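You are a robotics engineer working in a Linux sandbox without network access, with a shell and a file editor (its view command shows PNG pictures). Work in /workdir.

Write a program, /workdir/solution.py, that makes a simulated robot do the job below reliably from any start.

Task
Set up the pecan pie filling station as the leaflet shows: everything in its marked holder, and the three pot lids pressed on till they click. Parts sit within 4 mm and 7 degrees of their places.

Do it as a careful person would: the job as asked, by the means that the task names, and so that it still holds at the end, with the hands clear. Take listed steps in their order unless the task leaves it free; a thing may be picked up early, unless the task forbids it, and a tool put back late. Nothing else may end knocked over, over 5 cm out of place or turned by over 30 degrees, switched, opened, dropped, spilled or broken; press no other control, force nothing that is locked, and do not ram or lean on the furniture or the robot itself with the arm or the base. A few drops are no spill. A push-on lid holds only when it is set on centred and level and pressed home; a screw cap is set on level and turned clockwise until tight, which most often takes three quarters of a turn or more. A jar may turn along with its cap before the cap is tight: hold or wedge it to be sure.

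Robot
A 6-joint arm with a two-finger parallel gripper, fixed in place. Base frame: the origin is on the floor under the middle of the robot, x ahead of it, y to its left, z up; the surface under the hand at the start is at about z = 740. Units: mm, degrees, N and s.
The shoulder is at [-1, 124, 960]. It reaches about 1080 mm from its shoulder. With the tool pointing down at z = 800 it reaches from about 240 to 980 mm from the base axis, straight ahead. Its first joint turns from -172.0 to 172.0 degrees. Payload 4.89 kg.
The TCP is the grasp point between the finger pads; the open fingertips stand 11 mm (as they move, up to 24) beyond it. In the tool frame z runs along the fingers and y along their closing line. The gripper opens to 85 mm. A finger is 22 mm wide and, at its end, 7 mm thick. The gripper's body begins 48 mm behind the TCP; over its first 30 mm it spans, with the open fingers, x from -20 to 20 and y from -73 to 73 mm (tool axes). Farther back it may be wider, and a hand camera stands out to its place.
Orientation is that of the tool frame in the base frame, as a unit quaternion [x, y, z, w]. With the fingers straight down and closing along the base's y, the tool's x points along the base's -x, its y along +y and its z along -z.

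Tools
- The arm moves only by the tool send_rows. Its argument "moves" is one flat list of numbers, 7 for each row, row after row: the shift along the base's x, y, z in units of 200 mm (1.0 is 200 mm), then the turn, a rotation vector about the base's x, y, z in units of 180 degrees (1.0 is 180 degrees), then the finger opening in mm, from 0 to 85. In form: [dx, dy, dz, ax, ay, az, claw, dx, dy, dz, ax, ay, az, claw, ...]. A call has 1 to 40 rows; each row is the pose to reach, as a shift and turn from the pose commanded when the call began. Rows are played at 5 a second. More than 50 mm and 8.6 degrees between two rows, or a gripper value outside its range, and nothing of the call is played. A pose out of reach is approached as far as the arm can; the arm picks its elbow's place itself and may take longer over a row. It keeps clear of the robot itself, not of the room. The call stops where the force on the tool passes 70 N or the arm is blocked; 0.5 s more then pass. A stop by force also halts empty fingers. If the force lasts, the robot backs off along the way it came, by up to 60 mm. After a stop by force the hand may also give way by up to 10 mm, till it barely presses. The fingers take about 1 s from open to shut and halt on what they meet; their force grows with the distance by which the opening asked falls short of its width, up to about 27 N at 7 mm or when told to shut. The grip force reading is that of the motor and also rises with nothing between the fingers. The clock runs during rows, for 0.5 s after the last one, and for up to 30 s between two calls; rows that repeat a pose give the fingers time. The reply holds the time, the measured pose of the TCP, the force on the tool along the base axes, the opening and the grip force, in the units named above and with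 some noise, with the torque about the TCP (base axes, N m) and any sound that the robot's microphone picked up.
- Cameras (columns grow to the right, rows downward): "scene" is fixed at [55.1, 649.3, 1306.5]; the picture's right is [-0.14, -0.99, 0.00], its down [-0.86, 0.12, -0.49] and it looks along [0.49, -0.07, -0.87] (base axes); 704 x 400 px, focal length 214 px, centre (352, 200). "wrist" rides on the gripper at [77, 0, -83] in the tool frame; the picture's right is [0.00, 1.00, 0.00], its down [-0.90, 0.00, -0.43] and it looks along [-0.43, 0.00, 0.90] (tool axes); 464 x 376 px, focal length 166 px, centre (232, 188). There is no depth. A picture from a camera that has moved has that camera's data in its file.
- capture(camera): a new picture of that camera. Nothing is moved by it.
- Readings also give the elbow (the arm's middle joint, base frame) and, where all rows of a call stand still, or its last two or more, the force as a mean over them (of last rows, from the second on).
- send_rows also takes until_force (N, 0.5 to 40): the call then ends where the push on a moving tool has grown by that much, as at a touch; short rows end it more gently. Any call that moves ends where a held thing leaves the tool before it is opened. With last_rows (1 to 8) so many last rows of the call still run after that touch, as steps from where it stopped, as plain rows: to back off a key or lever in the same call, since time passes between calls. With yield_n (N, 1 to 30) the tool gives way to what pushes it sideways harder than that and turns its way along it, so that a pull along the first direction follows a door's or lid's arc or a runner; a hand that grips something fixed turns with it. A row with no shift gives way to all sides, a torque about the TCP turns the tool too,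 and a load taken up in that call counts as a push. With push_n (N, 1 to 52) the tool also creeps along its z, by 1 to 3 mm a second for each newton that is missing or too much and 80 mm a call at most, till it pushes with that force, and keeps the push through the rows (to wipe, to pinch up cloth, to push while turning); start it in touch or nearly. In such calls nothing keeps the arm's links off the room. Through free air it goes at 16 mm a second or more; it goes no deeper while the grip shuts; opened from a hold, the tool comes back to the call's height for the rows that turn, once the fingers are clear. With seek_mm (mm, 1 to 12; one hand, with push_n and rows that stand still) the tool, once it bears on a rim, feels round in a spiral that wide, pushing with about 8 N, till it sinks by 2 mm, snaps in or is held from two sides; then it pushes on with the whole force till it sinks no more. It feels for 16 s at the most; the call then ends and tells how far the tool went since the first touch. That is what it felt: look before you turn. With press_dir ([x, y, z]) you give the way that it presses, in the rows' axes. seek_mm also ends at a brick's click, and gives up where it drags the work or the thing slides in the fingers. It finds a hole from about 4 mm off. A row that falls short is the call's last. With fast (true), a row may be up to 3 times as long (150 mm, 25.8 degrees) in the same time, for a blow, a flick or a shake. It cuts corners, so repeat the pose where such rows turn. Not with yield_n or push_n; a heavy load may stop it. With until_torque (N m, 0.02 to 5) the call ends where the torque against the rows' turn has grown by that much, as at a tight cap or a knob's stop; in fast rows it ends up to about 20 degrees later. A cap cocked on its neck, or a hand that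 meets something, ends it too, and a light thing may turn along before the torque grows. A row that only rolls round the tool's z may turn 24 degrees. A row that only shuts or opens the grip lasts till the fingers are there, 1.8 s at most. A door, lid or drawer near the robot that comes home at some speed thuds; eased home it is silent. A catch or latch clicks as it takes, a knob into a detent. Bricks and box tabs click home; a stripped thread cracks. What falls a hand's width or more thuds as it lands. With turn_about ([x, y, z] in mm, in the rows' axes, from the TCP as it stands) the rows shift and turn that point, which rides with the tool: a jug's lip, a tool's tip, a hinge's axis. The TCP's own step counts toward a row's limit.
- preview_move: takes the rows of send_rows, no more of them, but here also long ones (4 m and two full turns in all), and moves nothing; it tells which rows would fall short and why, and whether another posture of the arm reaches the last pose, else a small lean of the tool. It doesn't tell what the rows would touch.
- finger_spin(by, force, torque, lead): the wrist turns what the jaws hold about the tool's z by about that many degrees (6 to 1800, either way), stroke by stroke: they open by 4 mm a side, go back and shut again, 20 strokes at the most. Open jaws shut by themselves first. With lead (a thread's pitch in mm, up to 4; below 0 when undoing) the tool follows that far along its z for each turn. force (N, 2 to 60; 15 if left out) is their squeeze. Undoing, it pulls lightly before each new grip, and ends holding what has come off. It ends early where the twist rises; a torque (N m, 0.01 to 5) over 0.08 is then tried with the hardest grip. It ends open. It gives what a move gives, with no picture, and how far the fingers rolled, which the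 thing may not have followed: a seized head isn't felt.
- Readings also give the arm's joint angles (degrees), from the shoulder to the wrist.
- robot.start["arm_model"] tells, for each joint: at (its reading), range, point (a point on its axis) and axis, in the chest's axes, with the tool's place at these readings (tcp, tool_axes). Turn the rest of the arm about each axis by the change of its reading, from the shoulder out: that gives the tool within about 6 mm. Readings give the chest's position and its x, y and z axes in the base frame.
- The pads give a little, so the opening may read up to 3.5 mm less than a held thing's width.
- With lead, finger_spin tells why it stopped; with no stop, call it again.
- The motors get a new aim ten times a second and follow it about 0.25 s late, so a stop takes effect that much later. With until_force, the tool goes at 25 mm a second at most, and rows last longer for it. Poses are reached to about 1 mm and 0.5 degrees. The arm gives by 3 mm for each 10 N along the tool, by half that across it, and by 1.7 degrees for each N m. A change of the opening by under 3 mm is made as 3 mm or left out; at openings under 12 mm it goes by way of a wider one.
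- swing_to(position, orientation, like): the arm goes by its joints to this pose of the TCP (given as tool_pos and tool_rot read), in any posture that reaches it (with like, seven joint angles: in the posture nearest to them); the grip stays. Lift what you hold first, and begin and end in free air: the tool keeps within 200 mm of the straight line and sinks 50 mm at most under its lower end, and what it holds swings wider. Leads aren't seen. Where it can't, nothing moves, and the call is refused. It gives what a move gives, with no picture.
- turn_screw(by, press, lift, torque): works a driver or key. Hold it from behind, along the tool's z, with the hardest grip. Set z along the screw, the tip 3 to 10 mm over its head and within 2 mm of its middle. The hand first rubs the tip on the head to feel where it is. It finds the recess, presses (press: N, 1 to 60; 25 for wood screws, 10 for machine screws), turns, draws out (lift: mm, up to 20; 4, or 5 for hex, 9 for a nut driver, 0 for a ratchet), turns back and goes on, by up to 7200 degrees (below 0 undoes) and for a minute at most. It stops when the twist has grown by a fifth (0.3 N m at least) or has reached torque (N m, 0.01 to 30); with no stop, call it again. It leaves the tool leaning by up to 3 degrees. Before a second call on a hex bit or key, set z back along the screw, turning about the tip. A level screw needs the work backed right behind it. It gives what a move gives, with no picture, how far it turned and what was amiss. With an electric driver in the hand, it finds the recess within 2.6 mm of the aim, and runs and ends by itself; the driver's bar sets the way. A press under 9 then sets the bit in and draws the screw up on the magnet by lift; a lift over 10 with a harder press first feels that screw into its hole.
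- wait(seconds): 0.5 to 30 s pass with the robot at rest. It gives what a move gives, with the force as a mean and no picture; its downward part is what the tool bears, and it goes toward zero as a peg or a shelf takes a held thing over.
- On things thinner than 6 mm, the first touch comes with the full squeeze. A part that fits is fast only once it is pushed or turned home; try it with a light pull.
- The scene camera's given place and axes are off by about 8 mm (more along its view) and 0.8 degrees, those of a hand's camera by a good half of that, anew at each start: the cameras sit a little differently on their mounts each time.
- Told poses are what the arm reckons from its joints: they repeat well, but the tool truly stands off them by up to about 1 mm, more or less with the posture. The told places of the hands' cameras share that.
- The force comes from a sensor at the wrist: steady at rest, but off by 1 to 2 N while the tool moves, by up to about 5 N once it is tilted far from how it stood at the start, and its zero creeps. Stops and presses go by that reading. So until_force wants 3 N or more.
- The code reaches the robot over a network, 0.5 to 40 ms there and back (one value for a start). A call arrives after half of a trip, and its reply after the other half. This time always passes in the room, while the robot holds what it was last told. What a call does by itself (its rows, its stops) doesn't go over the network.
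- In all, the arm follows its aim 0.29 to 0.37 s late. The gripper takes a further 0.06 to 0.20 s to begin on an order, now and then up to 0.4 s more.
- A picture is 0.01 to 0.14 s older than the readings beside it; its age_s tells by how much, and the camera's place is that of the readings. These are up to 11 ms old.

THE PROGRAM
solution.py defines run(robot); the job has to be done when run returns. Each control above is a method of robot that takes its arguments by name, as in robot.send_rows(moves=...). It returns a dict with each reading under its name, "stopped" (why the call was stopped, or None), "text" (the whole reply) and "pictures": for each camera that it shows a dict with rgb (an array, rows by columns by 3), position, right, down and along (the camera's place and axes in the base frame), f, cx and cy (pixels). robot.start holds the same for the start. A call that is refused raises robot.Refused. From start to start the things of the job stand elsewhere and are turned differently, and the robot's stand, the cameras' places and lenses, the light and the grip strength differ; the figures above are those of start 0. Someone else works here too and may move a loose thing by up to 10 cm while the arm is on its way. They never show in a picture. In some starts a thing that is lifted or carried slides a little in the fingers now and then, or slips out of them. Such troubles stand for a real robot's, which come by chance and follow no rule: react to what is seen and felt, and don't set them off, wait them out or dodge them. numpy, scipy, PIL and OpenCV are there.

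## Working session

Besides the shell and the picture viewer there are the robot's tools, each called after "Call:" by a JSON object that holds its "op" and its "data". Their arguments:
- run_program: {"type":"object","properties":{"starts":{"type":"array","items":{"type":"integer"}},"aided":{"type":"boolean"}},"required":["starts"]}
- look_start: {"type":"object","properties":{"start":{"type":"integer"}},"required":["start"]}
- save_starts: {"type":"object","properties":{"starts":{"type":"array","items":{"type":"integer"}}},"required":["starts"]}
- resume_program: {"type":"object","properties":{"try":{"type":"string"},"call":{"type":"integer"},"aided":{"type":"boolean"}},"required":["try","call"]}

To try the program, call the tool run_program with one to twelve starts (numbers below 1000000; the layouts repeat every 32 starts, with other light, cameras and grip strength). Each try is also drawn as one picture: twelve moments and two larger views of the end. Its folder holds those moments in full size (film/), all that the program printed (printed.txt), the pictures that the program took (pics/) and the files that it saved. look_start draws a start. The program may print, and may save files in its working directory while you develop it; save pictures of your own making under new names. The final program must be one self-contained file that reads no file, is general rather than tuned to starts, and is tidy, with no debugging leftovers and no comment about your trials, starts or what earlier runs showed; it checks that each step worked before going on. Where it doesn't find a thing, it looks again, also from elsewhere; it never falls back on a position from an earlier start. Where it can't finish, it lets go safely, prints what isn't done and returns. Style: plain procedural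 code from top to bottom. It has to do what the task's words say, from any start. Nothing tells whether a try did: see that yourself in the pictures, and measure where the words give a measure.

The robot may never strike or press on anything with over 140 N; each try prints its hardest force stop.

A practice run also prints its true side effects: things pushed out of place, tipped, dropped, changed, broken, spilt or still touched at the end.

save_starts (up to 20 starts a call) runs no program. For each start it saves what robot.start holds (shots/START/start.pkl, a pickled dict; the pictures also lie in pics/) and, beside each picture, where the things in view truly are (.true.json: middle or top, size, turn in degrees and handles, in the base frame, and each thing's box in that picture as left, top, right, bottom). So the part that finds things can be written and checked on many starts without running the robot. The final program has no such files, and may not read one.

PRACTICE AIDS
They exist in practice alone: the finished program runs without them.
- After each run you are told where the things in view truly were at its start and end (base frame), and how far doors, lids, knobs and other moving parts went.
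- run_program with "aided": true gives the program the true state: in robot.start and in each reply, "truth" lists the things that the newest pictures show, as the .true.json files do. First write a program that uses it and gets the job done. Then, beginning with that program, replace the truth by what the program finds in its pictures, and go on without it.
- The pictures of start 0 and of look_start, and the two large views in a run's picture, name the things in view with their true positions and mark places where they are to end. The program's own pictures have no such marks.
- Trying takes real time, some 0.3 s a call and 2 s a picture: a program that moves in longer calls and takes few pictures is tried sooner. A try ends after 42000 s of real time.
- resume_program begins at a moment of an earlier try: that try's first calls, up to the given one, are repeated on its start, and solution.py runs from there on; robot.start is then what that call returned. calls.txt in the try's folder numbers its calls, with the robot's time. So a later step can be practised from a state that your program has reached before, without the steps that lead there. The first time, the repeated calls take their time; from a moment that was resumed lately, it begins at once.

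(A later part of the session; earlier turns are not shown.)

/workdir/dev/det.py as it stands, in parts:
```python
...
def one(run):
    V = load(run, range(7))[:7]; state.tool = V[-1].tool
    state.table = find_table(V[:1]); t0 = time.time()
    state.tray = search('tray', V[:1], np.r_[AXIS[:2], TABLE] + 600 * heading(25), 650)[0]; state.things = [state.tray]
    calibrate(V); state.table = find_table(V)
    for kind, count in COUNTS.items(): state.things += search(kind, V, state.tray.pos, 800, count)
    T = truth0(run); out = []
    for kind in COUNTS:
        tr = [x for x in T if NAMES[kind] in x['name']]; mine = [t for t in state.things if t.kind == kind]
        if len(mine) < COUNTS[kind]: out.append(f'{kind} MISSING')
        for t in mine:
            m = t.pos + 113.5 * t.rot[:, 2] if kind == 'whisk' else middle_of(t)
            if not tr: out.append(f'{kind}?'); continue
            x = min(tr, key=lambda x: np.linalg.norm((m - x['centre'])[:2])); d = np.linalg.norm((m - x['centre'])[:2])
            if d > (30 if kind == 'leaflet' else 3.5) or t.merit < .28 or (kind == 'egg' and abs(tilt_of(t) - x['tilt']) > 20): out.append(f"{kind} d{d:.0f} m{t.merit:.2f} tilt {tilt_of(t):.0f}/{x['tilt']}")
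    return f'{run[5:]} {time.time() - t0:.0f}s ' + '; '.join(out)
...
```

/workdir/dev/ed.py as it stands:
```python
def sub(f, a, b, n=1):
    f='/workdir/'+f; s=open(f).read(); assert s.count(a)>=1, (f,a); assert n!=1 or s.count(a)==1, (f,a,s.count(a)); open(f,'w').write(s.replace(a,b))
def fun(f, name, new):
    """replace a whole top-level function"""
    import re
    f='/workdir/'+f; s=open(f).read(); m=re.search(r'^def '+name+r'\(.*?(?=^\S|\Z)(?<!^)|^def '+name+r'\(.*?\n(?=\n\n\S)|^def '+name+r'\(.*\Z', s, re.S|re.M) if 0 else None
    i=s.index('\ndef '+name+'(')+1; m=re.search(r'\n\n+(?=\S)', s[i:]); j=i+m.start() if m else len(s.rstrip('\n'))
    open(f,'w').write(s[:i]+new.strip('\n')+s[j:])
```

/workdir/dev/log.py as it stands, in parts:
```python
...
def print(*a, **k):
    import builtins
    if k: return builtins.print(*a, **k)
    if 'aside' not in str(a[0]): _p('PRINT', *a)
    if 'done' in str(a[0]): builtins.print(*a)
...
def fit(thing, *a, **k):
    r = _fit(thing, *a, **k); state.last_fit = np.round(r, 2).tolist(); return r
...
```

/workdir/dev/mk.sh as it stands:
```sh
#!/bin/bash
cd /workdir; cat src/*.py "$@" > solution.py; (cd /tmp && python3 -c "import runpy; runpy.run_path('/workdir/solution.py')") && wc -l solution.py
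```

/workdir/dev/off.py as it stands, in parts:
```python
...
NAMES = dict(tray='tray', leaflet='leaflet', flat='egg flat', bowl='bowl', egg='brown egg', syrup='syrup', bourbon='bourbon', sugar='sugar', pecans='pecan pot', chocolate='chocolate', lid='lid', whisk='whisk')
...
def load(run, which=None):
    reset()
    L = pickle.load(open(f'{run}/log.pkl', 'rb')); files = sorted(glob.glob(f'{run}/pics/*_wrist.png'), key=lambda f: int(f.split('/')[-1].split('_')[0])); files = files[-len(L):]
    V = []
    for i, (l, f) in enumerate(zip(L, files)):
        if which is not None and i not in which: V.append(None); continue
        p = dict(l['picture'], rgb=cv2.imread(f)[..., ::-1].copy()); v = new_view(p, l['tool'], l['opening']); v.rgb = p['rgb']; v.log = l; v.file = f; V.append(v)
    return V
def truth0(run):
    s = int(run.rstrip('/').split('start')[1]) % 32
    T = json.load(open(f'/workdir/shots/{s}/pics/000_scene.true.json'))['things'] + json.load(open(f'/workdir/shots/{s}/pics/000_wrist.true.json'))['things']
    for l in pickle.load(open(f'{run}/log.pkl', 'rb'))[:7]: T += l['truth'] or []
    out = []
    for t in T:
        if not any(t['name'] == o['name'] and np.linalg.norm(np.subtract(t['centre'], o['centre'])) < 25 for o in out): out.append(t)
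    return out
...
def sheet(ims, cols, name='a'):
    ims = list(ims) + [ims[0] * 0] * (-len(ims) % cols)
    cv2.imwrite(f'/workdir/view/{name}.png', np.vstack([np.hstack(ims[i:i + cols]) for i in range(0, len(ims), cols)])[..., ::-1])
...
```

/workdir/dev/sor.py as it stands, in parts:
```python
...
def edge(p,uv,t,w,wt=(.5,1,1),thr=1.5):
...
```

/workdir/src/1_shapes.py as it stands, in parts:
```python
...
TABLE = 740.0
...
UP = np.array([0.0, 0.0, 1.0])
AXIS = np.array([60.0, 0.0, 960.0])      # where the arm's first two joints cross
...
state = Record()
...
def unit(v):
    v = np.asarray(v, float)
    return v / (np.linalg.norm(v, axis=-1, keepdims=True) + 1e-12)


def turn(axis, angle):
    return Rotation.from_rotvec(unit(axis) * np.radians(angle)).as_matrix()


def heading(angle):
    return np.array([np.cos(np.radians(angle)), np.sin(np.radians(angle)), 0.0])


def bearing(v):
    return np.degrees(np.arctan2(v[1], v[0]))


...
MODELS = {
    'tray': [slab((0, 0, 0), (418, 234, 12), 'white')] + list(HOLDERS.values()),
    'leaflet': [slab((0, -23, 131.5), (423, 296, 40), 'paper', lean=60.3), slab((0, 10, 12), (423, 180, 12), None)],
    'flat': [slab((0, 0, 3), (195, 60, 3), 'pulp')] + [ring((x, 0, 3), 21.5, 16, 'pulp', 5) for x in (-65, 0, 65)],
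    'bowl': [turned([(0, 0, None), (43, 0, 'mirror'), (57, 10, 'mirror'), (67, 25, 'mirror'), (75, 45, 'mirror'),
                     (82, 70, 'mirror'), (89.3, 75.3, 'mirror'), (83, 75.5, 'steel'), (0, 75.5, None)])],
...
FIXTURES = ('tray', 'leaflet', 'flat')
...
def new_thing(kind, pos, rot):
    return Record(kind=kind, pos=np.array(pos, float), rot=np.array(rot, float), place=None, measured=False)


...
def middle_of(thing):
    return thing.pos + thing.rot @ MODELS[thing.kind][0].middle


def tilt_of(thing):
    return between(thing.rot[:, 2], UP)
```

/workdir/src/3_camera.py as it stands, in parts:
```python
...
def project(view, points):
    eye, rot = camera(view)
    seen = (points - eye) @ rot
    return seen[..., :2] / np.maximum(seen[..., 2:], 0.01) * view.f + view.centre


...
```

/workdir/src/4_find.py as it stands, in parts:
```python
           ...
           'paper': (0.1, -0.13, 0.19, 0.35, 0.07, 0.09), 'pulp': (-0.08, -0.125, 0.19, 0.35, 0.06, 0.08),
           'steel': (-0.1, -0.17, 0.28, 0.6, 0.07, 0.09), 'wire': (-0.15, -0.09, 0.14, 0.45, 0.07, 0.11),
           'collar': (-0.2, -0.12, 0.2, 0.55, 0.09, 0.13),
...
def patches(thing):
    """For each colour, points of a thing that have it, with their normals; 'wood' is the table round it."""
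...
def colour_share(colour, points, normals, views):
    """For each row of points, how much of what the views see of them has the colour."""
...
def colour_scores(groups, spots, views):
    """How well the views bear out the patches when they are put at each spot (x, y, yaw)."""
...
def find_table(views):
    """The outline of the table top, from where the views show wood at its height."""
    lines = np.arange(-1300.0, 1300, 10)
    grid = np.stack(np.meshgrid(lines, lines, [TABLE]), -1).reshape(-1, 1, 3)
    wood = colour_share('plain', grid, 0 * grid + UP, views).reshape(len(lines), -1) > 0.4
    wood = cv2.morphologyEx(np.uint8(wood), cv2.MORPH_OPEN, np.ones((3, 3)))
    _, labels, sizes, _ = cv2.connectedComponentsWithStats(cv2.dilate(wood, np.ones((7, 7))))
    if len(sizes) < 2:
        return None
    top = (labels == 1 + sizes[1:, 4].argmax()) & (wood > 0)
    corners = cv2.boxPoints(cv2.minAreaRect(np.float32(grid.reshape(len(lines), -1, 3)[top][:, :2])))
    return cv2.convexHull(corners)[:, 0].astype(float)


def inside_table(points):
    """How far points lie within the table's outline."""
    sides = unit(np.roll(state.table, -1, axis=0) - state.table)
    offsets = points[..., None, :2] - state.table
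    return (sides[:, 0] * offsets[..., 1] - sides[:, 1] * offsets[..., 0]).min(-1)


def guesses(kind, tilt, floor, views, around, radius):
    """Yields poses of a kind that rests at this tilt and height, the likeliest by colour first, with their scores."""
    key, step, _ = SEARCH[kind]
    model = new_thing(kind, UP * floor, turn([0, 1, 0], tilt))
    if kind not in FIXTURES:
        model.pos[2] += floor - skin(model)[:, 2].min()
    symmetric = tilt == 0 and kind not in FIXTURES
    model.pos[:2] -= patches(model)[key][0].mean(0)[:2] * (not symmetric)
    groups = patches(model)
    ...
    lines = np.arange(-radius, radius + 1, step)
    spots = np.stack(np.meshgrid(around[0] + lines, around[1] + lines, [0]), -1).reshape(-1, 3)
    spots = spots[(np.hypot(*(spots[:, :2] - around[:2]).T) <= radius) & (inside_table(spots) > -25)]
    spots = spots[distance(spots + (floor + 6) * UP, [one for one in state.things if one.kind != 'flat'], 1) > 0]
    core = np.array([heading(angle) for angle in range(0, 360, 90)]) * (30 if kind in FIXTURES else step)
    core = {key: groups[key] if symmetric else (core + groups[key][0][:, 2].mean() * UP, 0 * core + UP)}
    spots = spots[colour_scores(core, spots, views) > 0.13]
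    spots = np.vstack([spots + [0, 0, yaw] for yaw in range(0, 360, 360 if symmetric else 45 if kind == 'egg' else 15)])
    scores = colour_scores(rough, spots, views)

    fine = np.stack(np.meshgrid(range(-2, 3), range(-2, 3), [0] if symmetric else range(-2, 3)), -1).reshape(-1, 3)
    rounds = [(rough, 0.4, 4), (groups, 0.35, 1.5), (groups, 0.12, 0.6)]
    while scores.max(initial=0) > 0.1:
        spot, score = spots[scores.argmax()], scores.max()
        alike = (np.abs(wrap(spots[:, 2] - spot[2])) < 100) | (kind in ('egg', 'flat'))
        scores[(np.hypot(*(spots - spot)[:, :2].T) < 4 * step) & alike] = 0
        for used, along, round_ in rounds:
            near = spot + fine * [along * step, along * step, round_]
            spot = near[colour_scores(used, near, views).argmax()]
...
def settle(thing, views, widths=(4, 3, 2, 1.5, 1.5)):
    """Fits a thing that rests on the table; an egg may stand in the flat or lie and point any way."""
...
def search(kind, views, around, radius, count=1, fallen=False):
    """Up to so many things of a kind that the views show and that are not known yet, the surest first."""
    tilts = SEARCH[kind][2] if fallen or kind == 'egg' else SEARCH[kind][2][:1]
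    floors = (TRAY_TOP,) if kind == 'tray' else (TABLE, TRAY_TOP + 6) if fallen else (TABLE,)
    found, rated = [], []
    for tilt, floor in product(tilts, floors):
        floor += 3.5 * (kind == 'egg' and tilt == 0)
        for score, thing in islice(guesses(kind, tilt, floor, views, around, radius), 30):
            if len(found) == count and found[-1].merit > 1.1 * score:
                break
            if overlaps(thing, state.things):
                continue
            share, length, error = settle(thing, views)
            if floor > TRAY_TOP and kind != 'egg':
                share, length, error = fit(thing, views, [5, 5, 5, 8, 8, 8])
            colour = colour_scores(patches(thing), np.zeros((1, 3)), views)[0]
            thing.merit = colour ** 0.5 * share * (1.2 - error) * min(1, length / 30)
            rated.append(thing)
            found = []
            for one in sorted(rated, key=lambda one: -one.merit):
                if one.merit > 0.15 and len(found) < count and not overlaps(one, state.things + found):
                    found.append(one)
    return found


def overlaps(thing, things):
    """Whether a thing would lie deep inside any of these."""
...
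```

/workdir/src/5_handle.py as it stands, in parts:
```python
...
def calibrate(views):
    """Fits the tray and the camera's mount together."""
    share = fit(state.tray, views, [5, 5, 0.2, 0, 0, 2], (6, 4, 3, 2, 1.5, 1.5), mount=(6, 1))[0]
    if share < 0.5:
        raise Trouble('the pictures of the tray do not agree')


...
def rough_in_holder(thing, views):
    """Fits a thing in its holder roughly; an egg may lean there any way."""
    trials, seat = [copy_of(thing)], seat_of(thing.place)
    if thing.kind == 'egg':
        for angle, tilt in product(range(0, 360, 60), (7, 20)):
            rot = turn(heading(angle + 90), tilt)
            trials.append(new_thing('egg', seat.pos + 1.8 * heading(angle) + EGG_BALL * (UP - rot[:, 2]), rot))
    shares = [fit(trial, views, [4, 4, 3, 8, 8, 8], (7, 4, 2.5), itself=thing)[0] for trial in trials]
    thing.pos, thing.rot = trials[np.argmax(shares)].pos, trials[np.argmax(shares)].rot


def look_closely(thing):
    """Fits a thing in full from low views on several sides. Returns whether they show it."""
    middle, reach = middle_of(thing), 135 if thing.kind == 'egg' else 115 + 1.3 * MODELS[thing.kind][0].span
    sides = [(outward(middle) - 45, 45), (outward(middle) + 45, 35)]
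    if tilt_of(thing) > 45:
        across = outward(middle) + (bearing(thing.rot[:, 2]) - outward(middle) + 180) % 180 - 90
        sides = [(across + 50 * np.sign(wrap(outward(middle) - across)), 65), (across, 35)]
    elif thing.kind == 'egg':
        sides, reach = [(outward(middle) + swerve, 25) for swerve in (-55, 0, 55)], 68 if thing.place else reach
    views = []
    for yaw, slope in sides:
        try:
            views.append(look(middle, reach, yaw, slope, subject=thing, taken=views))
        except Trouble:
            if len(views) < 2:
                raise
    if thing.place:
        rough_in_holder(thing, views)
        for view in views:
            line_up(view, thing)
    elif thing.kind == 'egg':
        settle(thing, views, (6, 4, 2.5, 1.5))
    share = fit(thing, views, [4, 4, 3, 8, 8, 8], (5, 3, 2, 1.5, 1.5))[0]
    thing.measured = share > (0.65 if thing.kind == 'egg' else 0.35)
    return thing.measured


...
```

View /workdir/view/a.png

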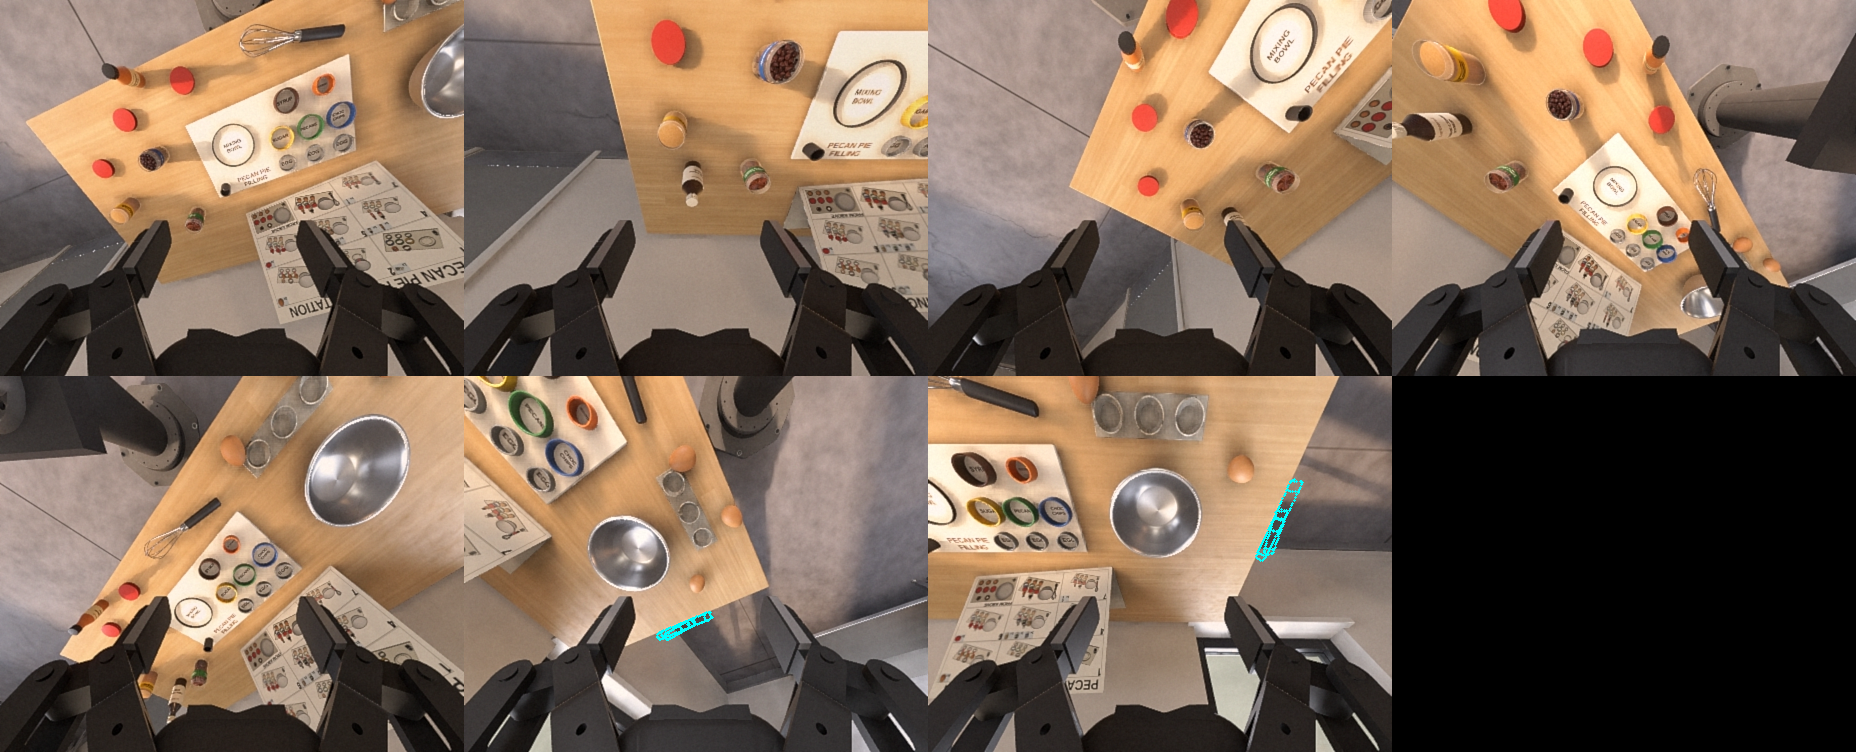

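```bash
cd /workdir && cat > /tmp/w3.py <<'E'
exec(open('/workdir/dev/off.py').read())
for run in sorted(glob.glob('runs/020_*')+glob.glob('runs/011_*')+glob.glob('runs/014_*')):
    try: V = load(run, range(7))[:7]
    except Exception as e: print(run, e); continue
    state.mount=V[6].log['mount']
    state.table = find_table(V)
    T=[t for t in truth0(run) if any(n in t['name'] for n in list(NAMES.values())[2:])]
    d=sorted((round(float(inside_table(np.array(t['centre'],float)))),t['name']) for t in T)
    e=np.linalg.norm(state.table-np.roll(state.table,1,0),axis=1)
    print(run, e[:2].round(), d[:3])
E
python3 /tmp/w3.py
```

```text
runs/011_start0 [ 714. 1287.] [(15, 'brown egg'), (19, 'bourbon bottle'), (59, 'brown egg')]
runs/011_start1 [ 707. 1287.] [(54, 'brown egg'), (54, 'short whisk'), (76, 'pot lid')]
runs/011_start10 [ 714. 1287.] [(39, 'brown egg'), (54, 'short whisk'), (72, 'sugar pot')]
runs/011_start11 [ 721. 1287.] [(63, 'pot lid'), (69, 'brown egg'), (83, 'short whisk')]
runs/011_start2 [ 714. 1287.] [(38, 'brown egg'), (68, 'corn syrup bottle'), (74, 'pot lid')]
runs/011_start3 [ 707. 1280.] [(54, 'pot lid'), (71, 'pot lid'), (88, 'short whisk')]
runs/011_start4 [ 728. 1117.] [(-69, 'brown egg'), (21, 'brown egg'), (49, 'brown egg')]
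runs/011_start5 [ 718. 1305.] [(38, 'short whisk'), (44, 'pot lid'), (60, 'pot lid')]
runs/011_start6 [ 721. 1294.] [(47, 'brown egg'), (52, 'short whisk'), (57, 'corn syrup bottle')]
runs/011_start7 [ 714. 1294.] [(43, 'brown egg'), (70, 'short whisk'), (72, 'pot lid')]
runs/011_start8 [ 700. 1117.] [(25, 'brown egg'), (50, 'short whisk'), (61, 'brown egg')]
runs/011_start9 [ 714. 1294.] [(31, 'brown egg'), (81, 'pecan pot'), (86, 'short whisk')]
runs/014_start0 [ 714. 1287.] [(15, 'brown egg'), (19, 'bourbon bottle'), (59, 'brown egg')]
runs/014_start1 [ 714. 1287.] [(54, 'brown egg'), (54, 'short whisk'), (76, 'pot lid')]
runs/014_start15 [ 728. 1322.] [(66, 'brown egg'), (74, 'short whisk'), (78, 'pecan pot')]
runs/014_start19 [ 707. 1287.] [(57, 'pot lid'), (66, 'chocolate chip pot'), (69, 'brown egg')]
runs/014_start24 [1290.  700.] [(29, 'brown egg'), (34, 'short whisk'), (45, 'corn syrup bottle')]
runs/014_start4 [ 728. 1117.] [(-69, 'brown egg'), (21, 'brown egg'), (49, 'brown egg')]
runs/014_start6 [ 721. 1294.] [(47, 'brown egg'), (52, 'short whisk'), (57, 'corn syrup bottle')]
runs/014_start9 [ 714. 1294.] [(31, 'brown egg'), (81, 'pecan pot'), (86, 'short whisk')]
runs/020_start32 [ 721. 1301.] [(22, 'brown egg'), (26, 'bourbon bottle'), (66, 'brown egg')]
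runs/020_start33 [ 707. 1280.] [(61, 'brown egg'), (61, 'short whisk'), (76, 'brown egg')]
runs/020_start36 [ 721. 1294.] [(28, 'brown egg'), (57, 'brown egg'), (73, 'short whisk')]
runs/020_start38 [ 700. 1280.] [(47, 'brown egg'), (52, 'short whisk'), (57, 'corn syrup bottle')]
runs/020_start41 [ 714. 1287.] [(31, 'brown egg'), (81, 'pecan pot'), (86, 'short whisk')]
runs/020_start47 [ 742. 1315.] [(59, 'brown egg'), (67, 'short whisk'), (71, 'pecan pot')]
runs/020_start51 [ 707. 1280.] [(50, 'pot lid'), (59, 'chocolate chip pot'), (62, 'brown egg')]
runs/020_start56 [1290.  710.] [(39, 'brown egg'), (44, 'short whisk'), (55, 'corn syrup bottle')]
```

```bash
cd /workdir && cat > /tmp/w4.py <<'E'
exec(open('/workdir/dev/off.py').read())
ims=[]
for run in ['runs/011_start4','runs/011_start8']:
    V = load(run, range(7))[:7]
    state.mount=V[6].log['mount']
    state.table = find_table(V); print(state.table, V[6].log['table'])
    for v in (V[0],V[4],V[5],V[6]):
        im=v.rgb.copy()
        for a,b in zip(state.table,np.roll(state.table,1,0)):
            P=np.linspace(np.r_[a,TABLE],np.r_[b,TABLE],200)
            for u in project(v,P): cv2.circle(im,tuple(np.clip(u,-99,999).round().astype(int)),1,(0,255,255),-1)
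        ims.append(im)
sheet(ims,4)
E
python3 /tmp/w4.py
```

```text
Traceback (most recent call last):
  File "/tmp/w4.py", line 6, in <module>
    state.table = find_table(V); print(state.table, V[6].log['table'])
                                                    ~~~~~~~~^^^^^^^^^
KeyError: 'table'
```

View /workdir/view/a.png

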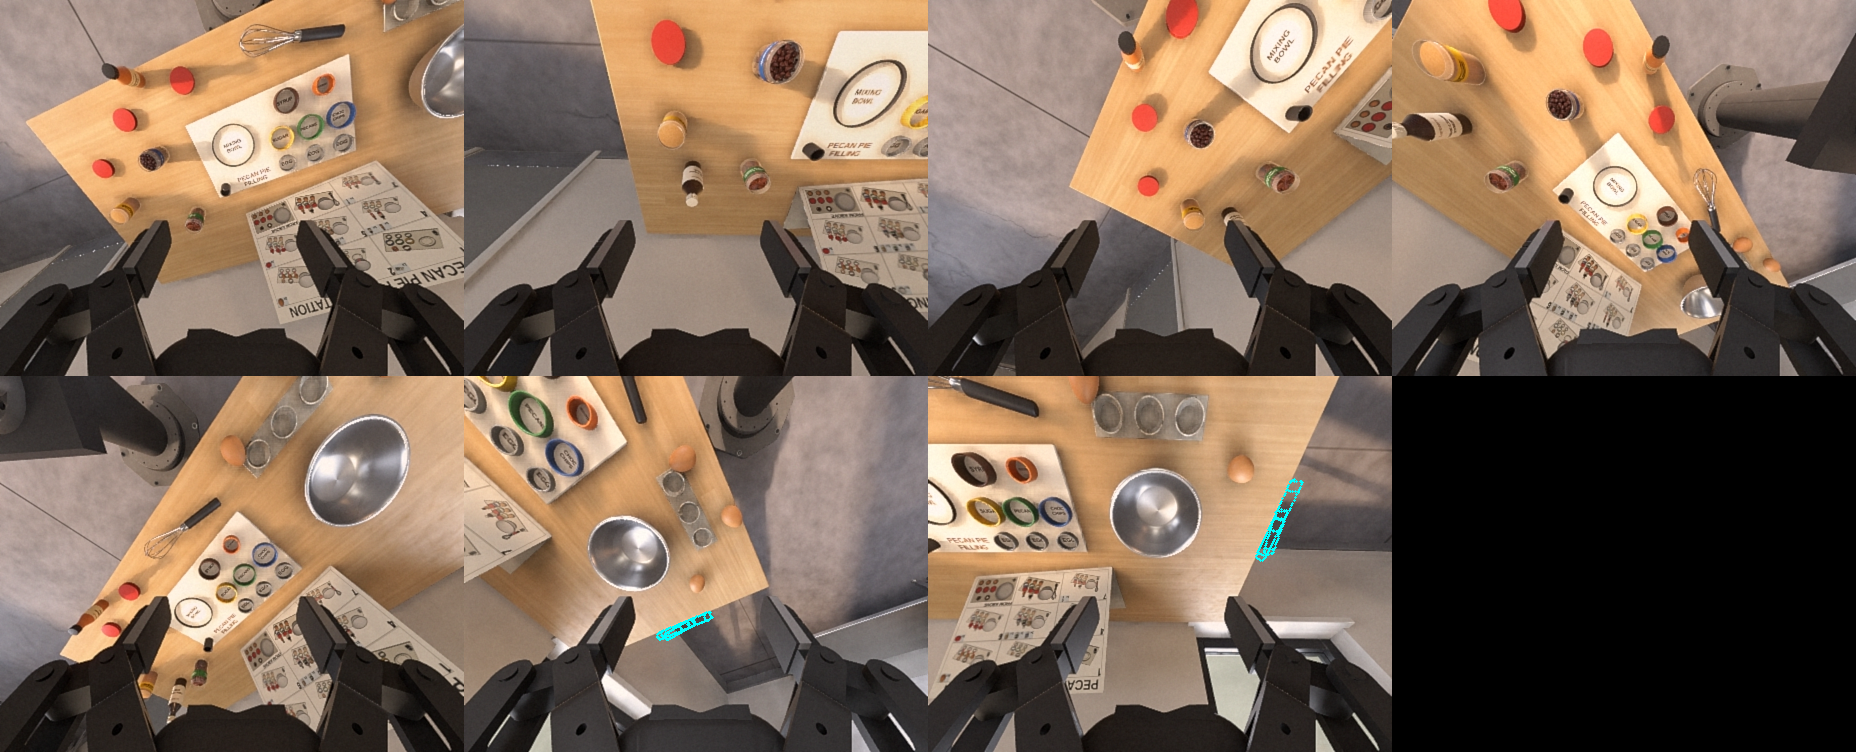

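```bash
cd /workdir && sed -i "s/, V\[6\].log\['table'\])/)/" /tmp/w4.py && python3 /tmp/w4.py
```

```text
[[ -20.  580.]
 [ 770. -210.]
 [1285.  305.]
 [ 495. 1095.]]
[[ -95.  725.]
 [ 695.  -65.]
 [1190.  430.]
 [ 400. 1220.]]
```

View /workdir/view/a.png

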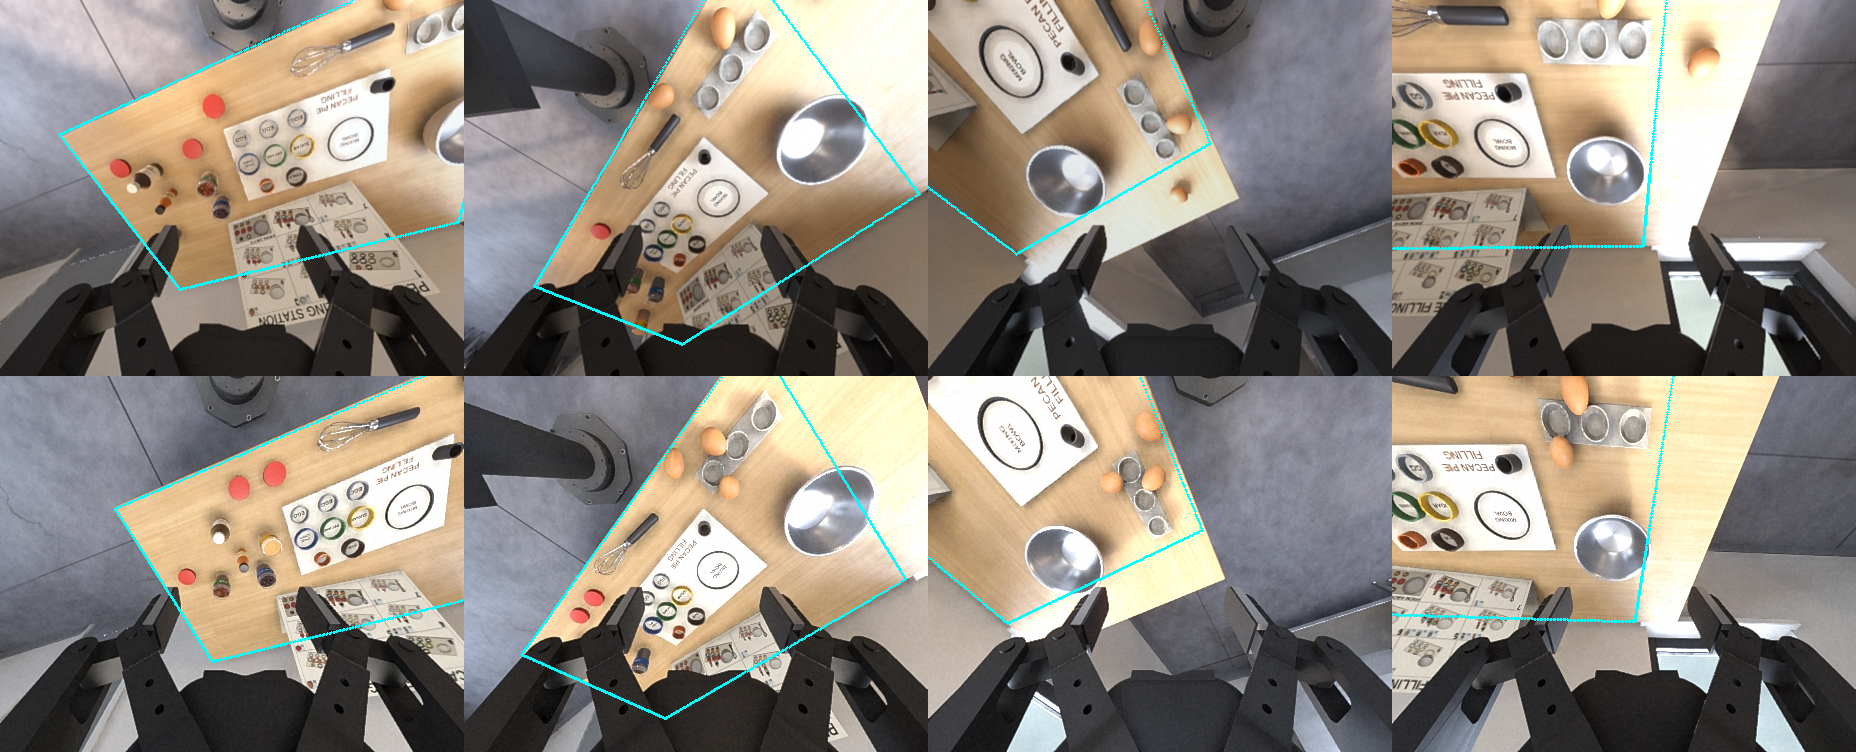

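```bash
cd /workdir && cat > /tmp/e.py <<'E'
exec(open('/workdir/dev/ed.py').read())
sub('src/4_find.py', """    corners = cv2.boxPoints(cv2.minAreaRect(np.float32(grid.reshape(len(lines), -1, 3)[top][:, :2])))
    return cv2.convexHull(corners)[:, 0].astype(float)
""", """    corners = cv2.boxPoints(cv2.minAreaRect(np.float32(grid.reshape(len(lines), -1, 3)[top][:, :2])))
    corners = cv2.convexHull(corners)[:, 0].astype(float)
    for _, i in product(range(40), range(len(corners))):
        # Sunlight bleaches the wood, so each side moves on out as long as such wood lies beyond it.
        side = corners[[i - 1, i]] + 10 * unit(corners[i - 1] - corners[i - 2])
        strip = np.c_[np.linspace(*side, 60), np.full(60, TABLE)][None]
        if colour_share('wood', strip, 0 * strip + UP, views)[0] > 0.4:
            corners[[i - 1, i]] = side
    return corners
""")
sub('src/4_find.py', """    scores = colour_scores(rough, spots, views)

    fine""", """    scores = colour_scores(rough, spots, views) * on_table(spots)

    fine""")
sub('src/4_find.py', """def guesses(""", """def on_table(points):
    \"\"\"How likely it is that a thing rests at these points, going by the table's edge.\"\"\"
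    return np.clip(0.65 + inside_table(points) / 60, 0, 1)


def guesses(""")
sub('src/4_find.py', """min(1, length / 30)
""", """min(1, length / 30) * on_table(middle_of(thing))
""")
E
python3 /tmp/e.py; python3 /tmp/w3.py
```

```text
runs/011_start0 [ 714. 1287.] [(15, 'brown egg'), (19, 'bourbon bottle'), (59, 'brown egg')]
runs/011_start1 [ 707. 1287.] [(54, 'brown egg'), (54, 'short whisk'), (76, 'pot lid')]
runs/011_start10 [ 714. 1297.] [(49, 'brown egg'), (54, 'short whisk'), (72, 'sugar pot')]
runs/011_start11 [ 721. 1287.] [(63, 'pot lid'), (69, 'brown egg'), (83, 'short whisk')]
runs/011_start2 [ 714. 1287.] [(38, 'brown egg'), (68, 'corn syrup bottle'), (74, 'pot lid')]
runs/011_start3 [ 707. 1280.] [(54, 'pot lid'), (71, 'pot lid'), (88, 'short whisk')]
runs/011_start4 [ 728. 1297.] [(21, 'brown egg'), (49, 'brown egg'), (66, 'short whisk')]
runs/011_start5 [ 718. 1305.] [(38, 'short whisk'), (44, 'pot lid'), (60, 'pot lid')]
runs/011_start6 [ 721. 1294.] [(47, 'brown egg'), (52, 'short whisk'), (57, 'corn syrup bottle')]
runs/011_start7 [ 714. 1294.] [(43, 'brown egg'), (70, 'short whisk'), (72, 'pot lid')]
runs/011_start8 [ 700. 1277.] [(25, 'brown egg'), (50, 'short whisk'), (61, 'brown egg')]
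runs/011_start9 [ 714. 1294.] [(31, 'brown egg'), (81, 'pecan pot'), (86, 'short whisk')]
runs/014_start0 [ 714. 1287.] [(15, 'brown egg'), (19, 'bourbon bottle'), (59, 'brown egg')]
runs/014_start1 [ 714. 1287.] [(54, 'brown egg'), (54, 'short whisk'), (76, 'pot lid')]
runs/014_start15 [ 728. 1322.] [(66, 'brown egg'), (74, 'short whisk'), (78, 'pecan pot')]
runs/014_start19 [ 707. 1287.] [(57, 'pot lid'), (66, 'chocolate chip pot'), (69, 'brown egg')]
runs/014_start24 [1290.  700.] [(29, 'brown egg'), (34, 'short whisk'), (45, 'corn syrup bottle')]
runs/014_start4 [ 728. 1297.] [(21, 'brown egg'), (49, 'brown egg'), (66, 'short whisk')]
runs/014_start6 [ 721. 1294.] [(47, 'brown egg'), (52, 'short whisk'), (57, 'corn syrup bottle')]
runs/014_start9 [ 714. 1294.] [(31, 'brown egg'), (81, 'pecan pot'), (86, 'short whisk')]
runs/020_start32 [ 721. 1301.] [(22, 'brown egg'), (26, 'bourbon bottle'), (66, 'brown egg')]
runs/020_start33 [ 707. 1280.] [(61, 'brown egg'), (61, 'short whisk'), (76, 'brown egg')]
runs/020_start36 [ 721. 1294.] [(28, 'brown egg'), (57, 'brown egg'), (73, 'short whisk')]
runs/020_start38 [ 700. 1280.] [(47, 'brown egg'), (52, 'short whisk'), (57, 'corn syrup bottle')]
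runs/020_start41 [ 714. 1287.] [(31, 'brown egg'), (81, 'pecan pot'), (86, 'short whisk')]
runs/020_start47 [ 742. 1315.] [(59, 'brown egg'), (67, 'short whisk'), (71, 'pecan pot')]
runs/020_start51 [ 707. 1280.] [(50, 'pot lid'), (59, 'chocolate chip pot'), (62, 'brown egg')]
runs/020_start56 [1290.  710.] [(39, 'brown egg'), (44, 'short whisk'), (55, 'corn syrup bottle')]
```

```bash
cd /workdir && (python3 dev/det.py runs/020_start{32,33,36,38,41,47,51,56} runs/011_start{0,1,2,3,4,5,6,7,8,9,10,11} runs/014_start{15,19,24} > /tmp/det.txt 2>&1; cat /tmp/det.txt)
```

```text
020_start32 31s chocolate d1 m0.25 tilt 0/0; whisk d608 m0.16 tilt 86/86; flat d1 m0.26 tilt 0/0
020_start33 26s leaflet?
020_start36 24s leaflet?
020_start38 28s leaflet?; flat d0 m0.23 tilt 0/0
020_start41 23s egg d2 m0.49 tilt 151/2
020_start47 25s leaflet?
020_start51 22s leaflet?
020_start56 26s lid d3 m0.27 tilt 0/0; lid d1 m0.27 tilt 0/0; flat d1 m0.27 tilt 0/0
011_start0 23s 
011_start1 25s leaflet?
011_start2 24s 
011_start3 24s chocolate d1 m0.27 tilt 0/0
011_start4 65s leaflet?; flat d1 m0.24 tilt 0/0; egg d4 m0.19 tilt 91/105
011_start5 27s 
011_start6 30s leaflet?; flat d2 m0.26 tilt 0/0
011_start7 25s leaflet?
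011_start8 26s leaflet?
011_start9 27s sugar d4 m0.39 tilt 0/0
011_start10 24s leaflet?; chocolate d4 m0.57 tilt 0/0
011_start11 23s leaflet?
014_start15 25s leaflet?
014_start19 22s leaflet?
014_start24 24s 
```

```bash
cd /workdir && cat > /tmp/w2.py <<'E'
exec(open('/workdir/dev/off.py').read())
for run in ['runs/020_start32','runs/020_start33','runs/020_start36', 'runs/011_start0']:
    V = load(run, range(7))[:7]; state.tool = V[-1].tool
    state.table = find_table(V[:1])
    state.tray = search('tray', V[:1], np.r_[AXIS[:2], TABLE] + 600 * heading(25), 650)[0]; state.things = [state.tray]
    calibrate(V); state.table = find_table(V)
    w=[t for t in truth0(run) if 'whisk' in t['name']][0]; print(run, w)
    c=[]
    for score, thing in islice(guesses('whisk', 86, TABLE, V, np.array(w['centre'],float), 120), 3):
        ov=overlaps(thing, state.things)
        p0=thing.pos+113.5*thing.rot[:,2]
        share, length, error = settle(thing, V)
        g=patches(thing)
        print(round(score,2), ov, p0, thing.pos+113.5*thing.rot[:,2], round(share,2), round(length), round(error,2), {k: round(float(colour_share(k,p[None],n[None],V)[0]),2) for k,(p,n) in g.items()})
E
python3 /tmp/w2.py
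```

```text
runs/020_start32 {'name': 'short whisk', 'centre': [327.0, 261.0, 759.0], 'size': [52.0, 52.0, 227.0], 'yaw': -58.0, 'tilt': 86, 'foot_top_z': [725.0, 794.0], 'box': [440, 173, 495, 221]}
0.29 False [326.31 257.21 760.25] [327.43 260.54 760.25] 0.88 218 0.28 {'black': 0.53, 'collar': 0.51, 'wire': 0.17, 'wood': 0.45}
0.29 False [194.1  433.38 760.25] [197.43 428.35 760.25] 0.2 219 0.49 {'black': 0.48, 'collar': 0.27, 'wire': 0.86, 'wood': 0.35}
0.26 False [345.36 415.22 760.25] [346.88 408.54 760.25] 0.13 233 0.51 {'black': 0.43, 'collar': 0.48, 'wire': 0.44, 'wood': 0.39}
runs/020_start33 {'name': 'short whisk', 'centre': [250.0, 316.0, 759.0], 'size': [52.0, 52.0, 227.0], 'yaw': -45.0, 'tilt': 86, 'foot_top_z': [725.0, 794.0], 'box': [376, 122, 439, 180]}
0.6 False [252.43 312.45 760.25] [249.43 314.53 760.25] 0.85 151 0.32 {'black': 0.58, 'collar': 0.65, 'wire': 0.53, 'wood': 0.51}
0.54 False [260.79 306.33 760.25] [255.24 308.09 760.25] 0.66 151 0.35 {'black': 0.65, 'collar': 0.68, 'wire': 0.4, 'wood': 0.51}
0.37 False [280.06 286.91 760.25] [275.31 290.47 760.25] 0.6 150 0.39 {'black': 0.62, 'collar': 0.75, 'wire': 0.29, 'wood': 0.46}
runs/020_start36 {'name': 'short whisk', 'centre': [291.0, 362.0, 759.0], 'size': [52.0, 52.0, 227.0], 'yaw': -46.0, 'tilt': 86, 'foot_top_z': [725.0, 794.0], 'box': [272, 236, 344, 253]}
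0.54 False [294.91 358.98 760.25] [291.91 362.6  760.25] 0.88 220 0.23 {'black': 0.59, 'collar': 0.63, 'wire': 0.48, 'wood': 0.8}
0.52 False [183.26 511.47 760.25] [174.06 506.35 760.25] 0.26 253 0.49 {'black': 0.46, 'collar': 0.92, 'wire': 0.68, 'wood': 0.59}
0.46 False [168.48 527.2  760.25] [165.95 526.05 760.25] 0.26 247 0.49 {'black': 0.5, 'collar': 0.96, 'wire': 0.63, 'wood': 0.51}
runs/011_start0 {'name': 'short whisk', 'centre': [327.0, 261.0, 759.0], 'size': [52.0, 52.0, 227.0], 'yaw': -58.0, 'tilt': 86, 'foot_top_z': [725.0, 794.0], 'box': [440, 173, 495, 221]}
0.57 False [331.83 253.61 760.25] [327.53 260.49 760.25] 0.89 234 0.21 {'black': 0.64, 'collar': 0.56, 'wire': 0.44, 'wood': 0.64}
0.45 False [193.89 433.66 760.25] [196.72 429.82 760.25] 0.22 240 0.45 {'black': 0.53, 'collar': 0.49, 'wire': 0.8, 'wood': 0.57}
0.39 False [336.92 243.27 760.25] [335.69 247.16 760.25] 0.71 228 0.24 {'black': 0.67, 'collar': 0.63, 'wire': 0.37, 'wood': 0.59}
```

```bash
cd /workdir && cat > /tmp/e.py <<'E'
exec(open('/workdir/dev/ed.py').read())
sub('src/4_find.py', "'wire': (-0.15, -0.09, 0.14, 0.45, 0.07, 0.11)", "'wire': (-0.15, -0.05, 0.08, 0.5, 0.08, 0.12)")
sub('src/4_find.py', "around, radius), 30):", "around, radius), 60):")
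E
python3 /tmp/e.py; python3 /tmp/w2.py; sed -i "s/ or t.merit < .28 or/ or t.merit < (.45 if kind == 'whisk' else .25) or/; s/if not tr: out.append(f'{kind}?'); continue/if not tr: continue/" dev/det.py; python3 dev/det.py runs/020_start{32,33,36,38,41,47,51,56} runs/011_start{0,1,2,3,4,5,6,7,8,9,10,11} runs/014_start{15,19,24}
```

```text
runs/020_start32 {'name': 'short whisk', 'centre': [327.0, 261.0, 759.0], 'size': [52.0, 52.0, 227.0], 'yaw': -58.0, 'tilt': 86, 'foot_top_z': [725.0, 794.0], 'box': [440, 173, 495, 221]}
0.36 False [326.31 257.21 760.25] [327.43 260.54 760.25] 0.88 218 0.28 {'black': 0.53, 'collar': 0.51, 'wire': 0.41, 'wood': 0.45}
0.27 False [194.1  434.22 760.25] [197.43 428.33 760.25] 0.2 219 0.49 {'black': 0.48, 'collar': 0.26, 'wire': 0.63, 'wood': 0.35}
0.26 False [403.38 332.92 760.25] [401.71 326.52 760.25] 0.14 219 0.56 {'black': 0.54, 'collar': 0.39, 'wire': 0.41, 'wood': 0.33}
runs/020_start33 {'name': 'short whisk', 'centre': [250.0, 316.0, 759.0], 'size': [52.0, 52.0, 227.0], 'yaw': -45.0, 'tilt': 86, 'foot_top_z': [725.0, 794.0], 'box': [376, 122, 439, 180]}
0.65 False [267.94 295.49 760.25] [262.11 301.99 760.25] 0.65 151 0.35 {'black': 0.66, 'collar': 0.74, 'wire': 0.56, 'wood': 0.52}
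0.64 False [251.7  312.57 760.25] [249.4  314.54 760.25] 0.84 151 0.32 {'black': 0.58, 'collar': 0.65, 'wire': 0.67, 'wood': 0.51}
0.51 False [279.34 286.17 760.25] [275.26 290.48 760.25] 0.58 150 0.39 {'black': 0.63, 'collar': 0.75, 'wire': 0.58, 'wood': 0.46}
runs/020_start36 {'name': 'short whisk', 'centre': [291.0, 362.0, 759.0], 'size': [52.0, 52.0, 227.0], 'yaw': -46.0, 'tilt': 86, 'foot_top_z': [725.0, 794.0], 'box': [272, 236, 344, 253]}
0.6 False [291.76 358.52 760.25] [291.89 362.6  760.25] 0.88 220 0.23 {'black': 0.59, 'collar': 0.63, 'wire': 0.73, 'wood': 0.8}
0.57 False [313.89 340.78 760.25] [310.7  343.76 760.25] 0.61 208 0.32 {'black': 0.65, 'collar': 0.61, 'wire': 0.68, 'wood': 0.74}
0.51 False [197.49 538.21 760.25] [203.18 540.08 760.25] 0.2 240 0.53 {'black': 0.5, 'collar': 0.74, 'wire': 0.52, 'wood': 0.64}
runs/011_start0 {'name': 'short whisk', 'centre': [327.0, 261.0, 759.0], 'size': [52.0, 52.0, 227.0], 'yaw': -58.0, 'tilt': 86, 'foot_top_z': [725.0, 794.0], 'box': [440, 173, 495, 221]}
0.65 False [333.93 250.67 760.25] [330.29 255.9  760.25] 0.71 233 0.24 {'black': 0.69, 'collar': 0.58, 'wire': 0.68, 'wood': 0.63}
0.48 False [340.88 236.01 760.25] [337.15 244.81 760.25] 0.69 226 0.25 {'black': 0.67, 'collar': 0.63, 'wire': 0.69, 'wood': 0.57}
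0.4 False [364.76 220.46 760.25] [358.62 217.81 760.25] 0.49 207 0.45 {'black': 0.59, 'collar': 0.34, 'wire': 0.52, 'wood': 0.53}
020_start32 41s whisk d1 m0.45 tilt 86/86
020_start33 38s 
020_start36 36s 
020_start38 41s flat d0 m0.23 tilt 0/0
020_start41 32s egg d2 m0.49 tilt 151/2
020_start47 35s 
020_start51 31s 
020_start56 40s 
011_start0 34s 
011_start1 41s 
011_start2 33s 
011_start3 34s 
011_start4 149s whisk d6 m0.42 tilt 86/86; flat d1 m0.24 tilt 0/0; egg d4 m0.19 tilt 91/105
011_start5 36s 
011_start6 52s 
011_start7 31s 
011_start8 33s 
011_start9 40s sugar d4 m0.39 tilt 0/0
011_start10 35s chocolate d4 m0.57 tilt 0/0
011_start11 28s 
014_start15 33s 
014_start19 32s 
014_start24 32s 
```

```bash
cd /workdir && cat > /tmp/e.py <<'E'
exec(open('/workdir/dev/ed.py').read())
fun('src/4_find.py', 'settle', '''
def best_fit(thing, trials, views, freedom, widths):
    """Fits a thing from several starting poses and keeps the best."""
    results = [fit(trial, views, freedom, widths, itself=thing) for trial in trials]
    best = np.argmax([share - error for share, _, error in results])
    thing.pos, thing.rot = trials[best].pos, trials[best].rot
    return results[best]


def settle(thing, views, widths=(4, 3, 2, 1.5, 1.5)):
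    """Fits a thing that rests on the table; an egg may stand in the flat or lie and point any way."""
    yaw, middle = bearing(thing.rot[:, 2]), middle_of(thing)
    if thing.kind == 'egg':
        standing = [(0, 0), (0, 180)] if middle[2] > TABLE + 25 else []
        rots = [turn(UP, yaw + angle) @ turn([0, 1, 0], tilt)
                for angle, tilt in [(angle, 98) for angle in range(0, 360, 60)] + standing]
        trials = [new_thing('egg', middle - rot @ MODELS['egg'][0].middle, rot) for rot in rots]
        return best_fit(thing, trials, views, [4, 4, 2.5, 12, 12, 20], widths)
    freedom = [5, 5, 0, 0, 0, 5 if tilt_of(thing) > 1 or thing.kind in FIXTURES else 0]
    result = fit(thing, views, freedom, widths)
    if tilt_of(thing) < 45 or result[0] < 0.4:
        return result
    trials = [new_thing(thing.kind, thing.pos + slide * heading(yaw), thing.rot) for slide in range(-18, 19, 6)]
    return best_fit(thing, trials, views, freedom, widths)
''')
sub('src/5_handle.py', """    shares = [fit(trial, views, [4, 4, 3, 8, 8, 8], (7, 4, 2.5), itself=thing)[0] for trial in trials]
    thing.pos, thing.rot = trials[np.argmax(shares)].pos, trials[np.argmax(shares)].rot
""", """    best_fit(thing, trials, views, [4, 4, 3, 8, 8, 8], (7, 4, 2.5))
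""")
sub('src/5_handle.py', """    elif thing.kind == 'egg':
        settle(thing, views, (6, 4, 2.5, 1.5))""", """    else:
        settle(thing, views, (6, 4, 2.5, 1.5))""")
E
python3 /tmp/e.py; python3 dev/det.py runs/020_start{32,33,36,38} runs/011_start{0,4}; dev/mk.sh dev/log.py
```

```text
020_start32 39s whisk d1 m0.45 tilt 86/86
020_start33 35s 
020_start36 34s 
020_start38 41s flat d0 m0.23 tilt 0/0
011_start0 33s 
011_start4 125s flat d1 m0.24 tilt 0/0; egg d4 m0.19 tilt 91/105
1504 solution.py
```

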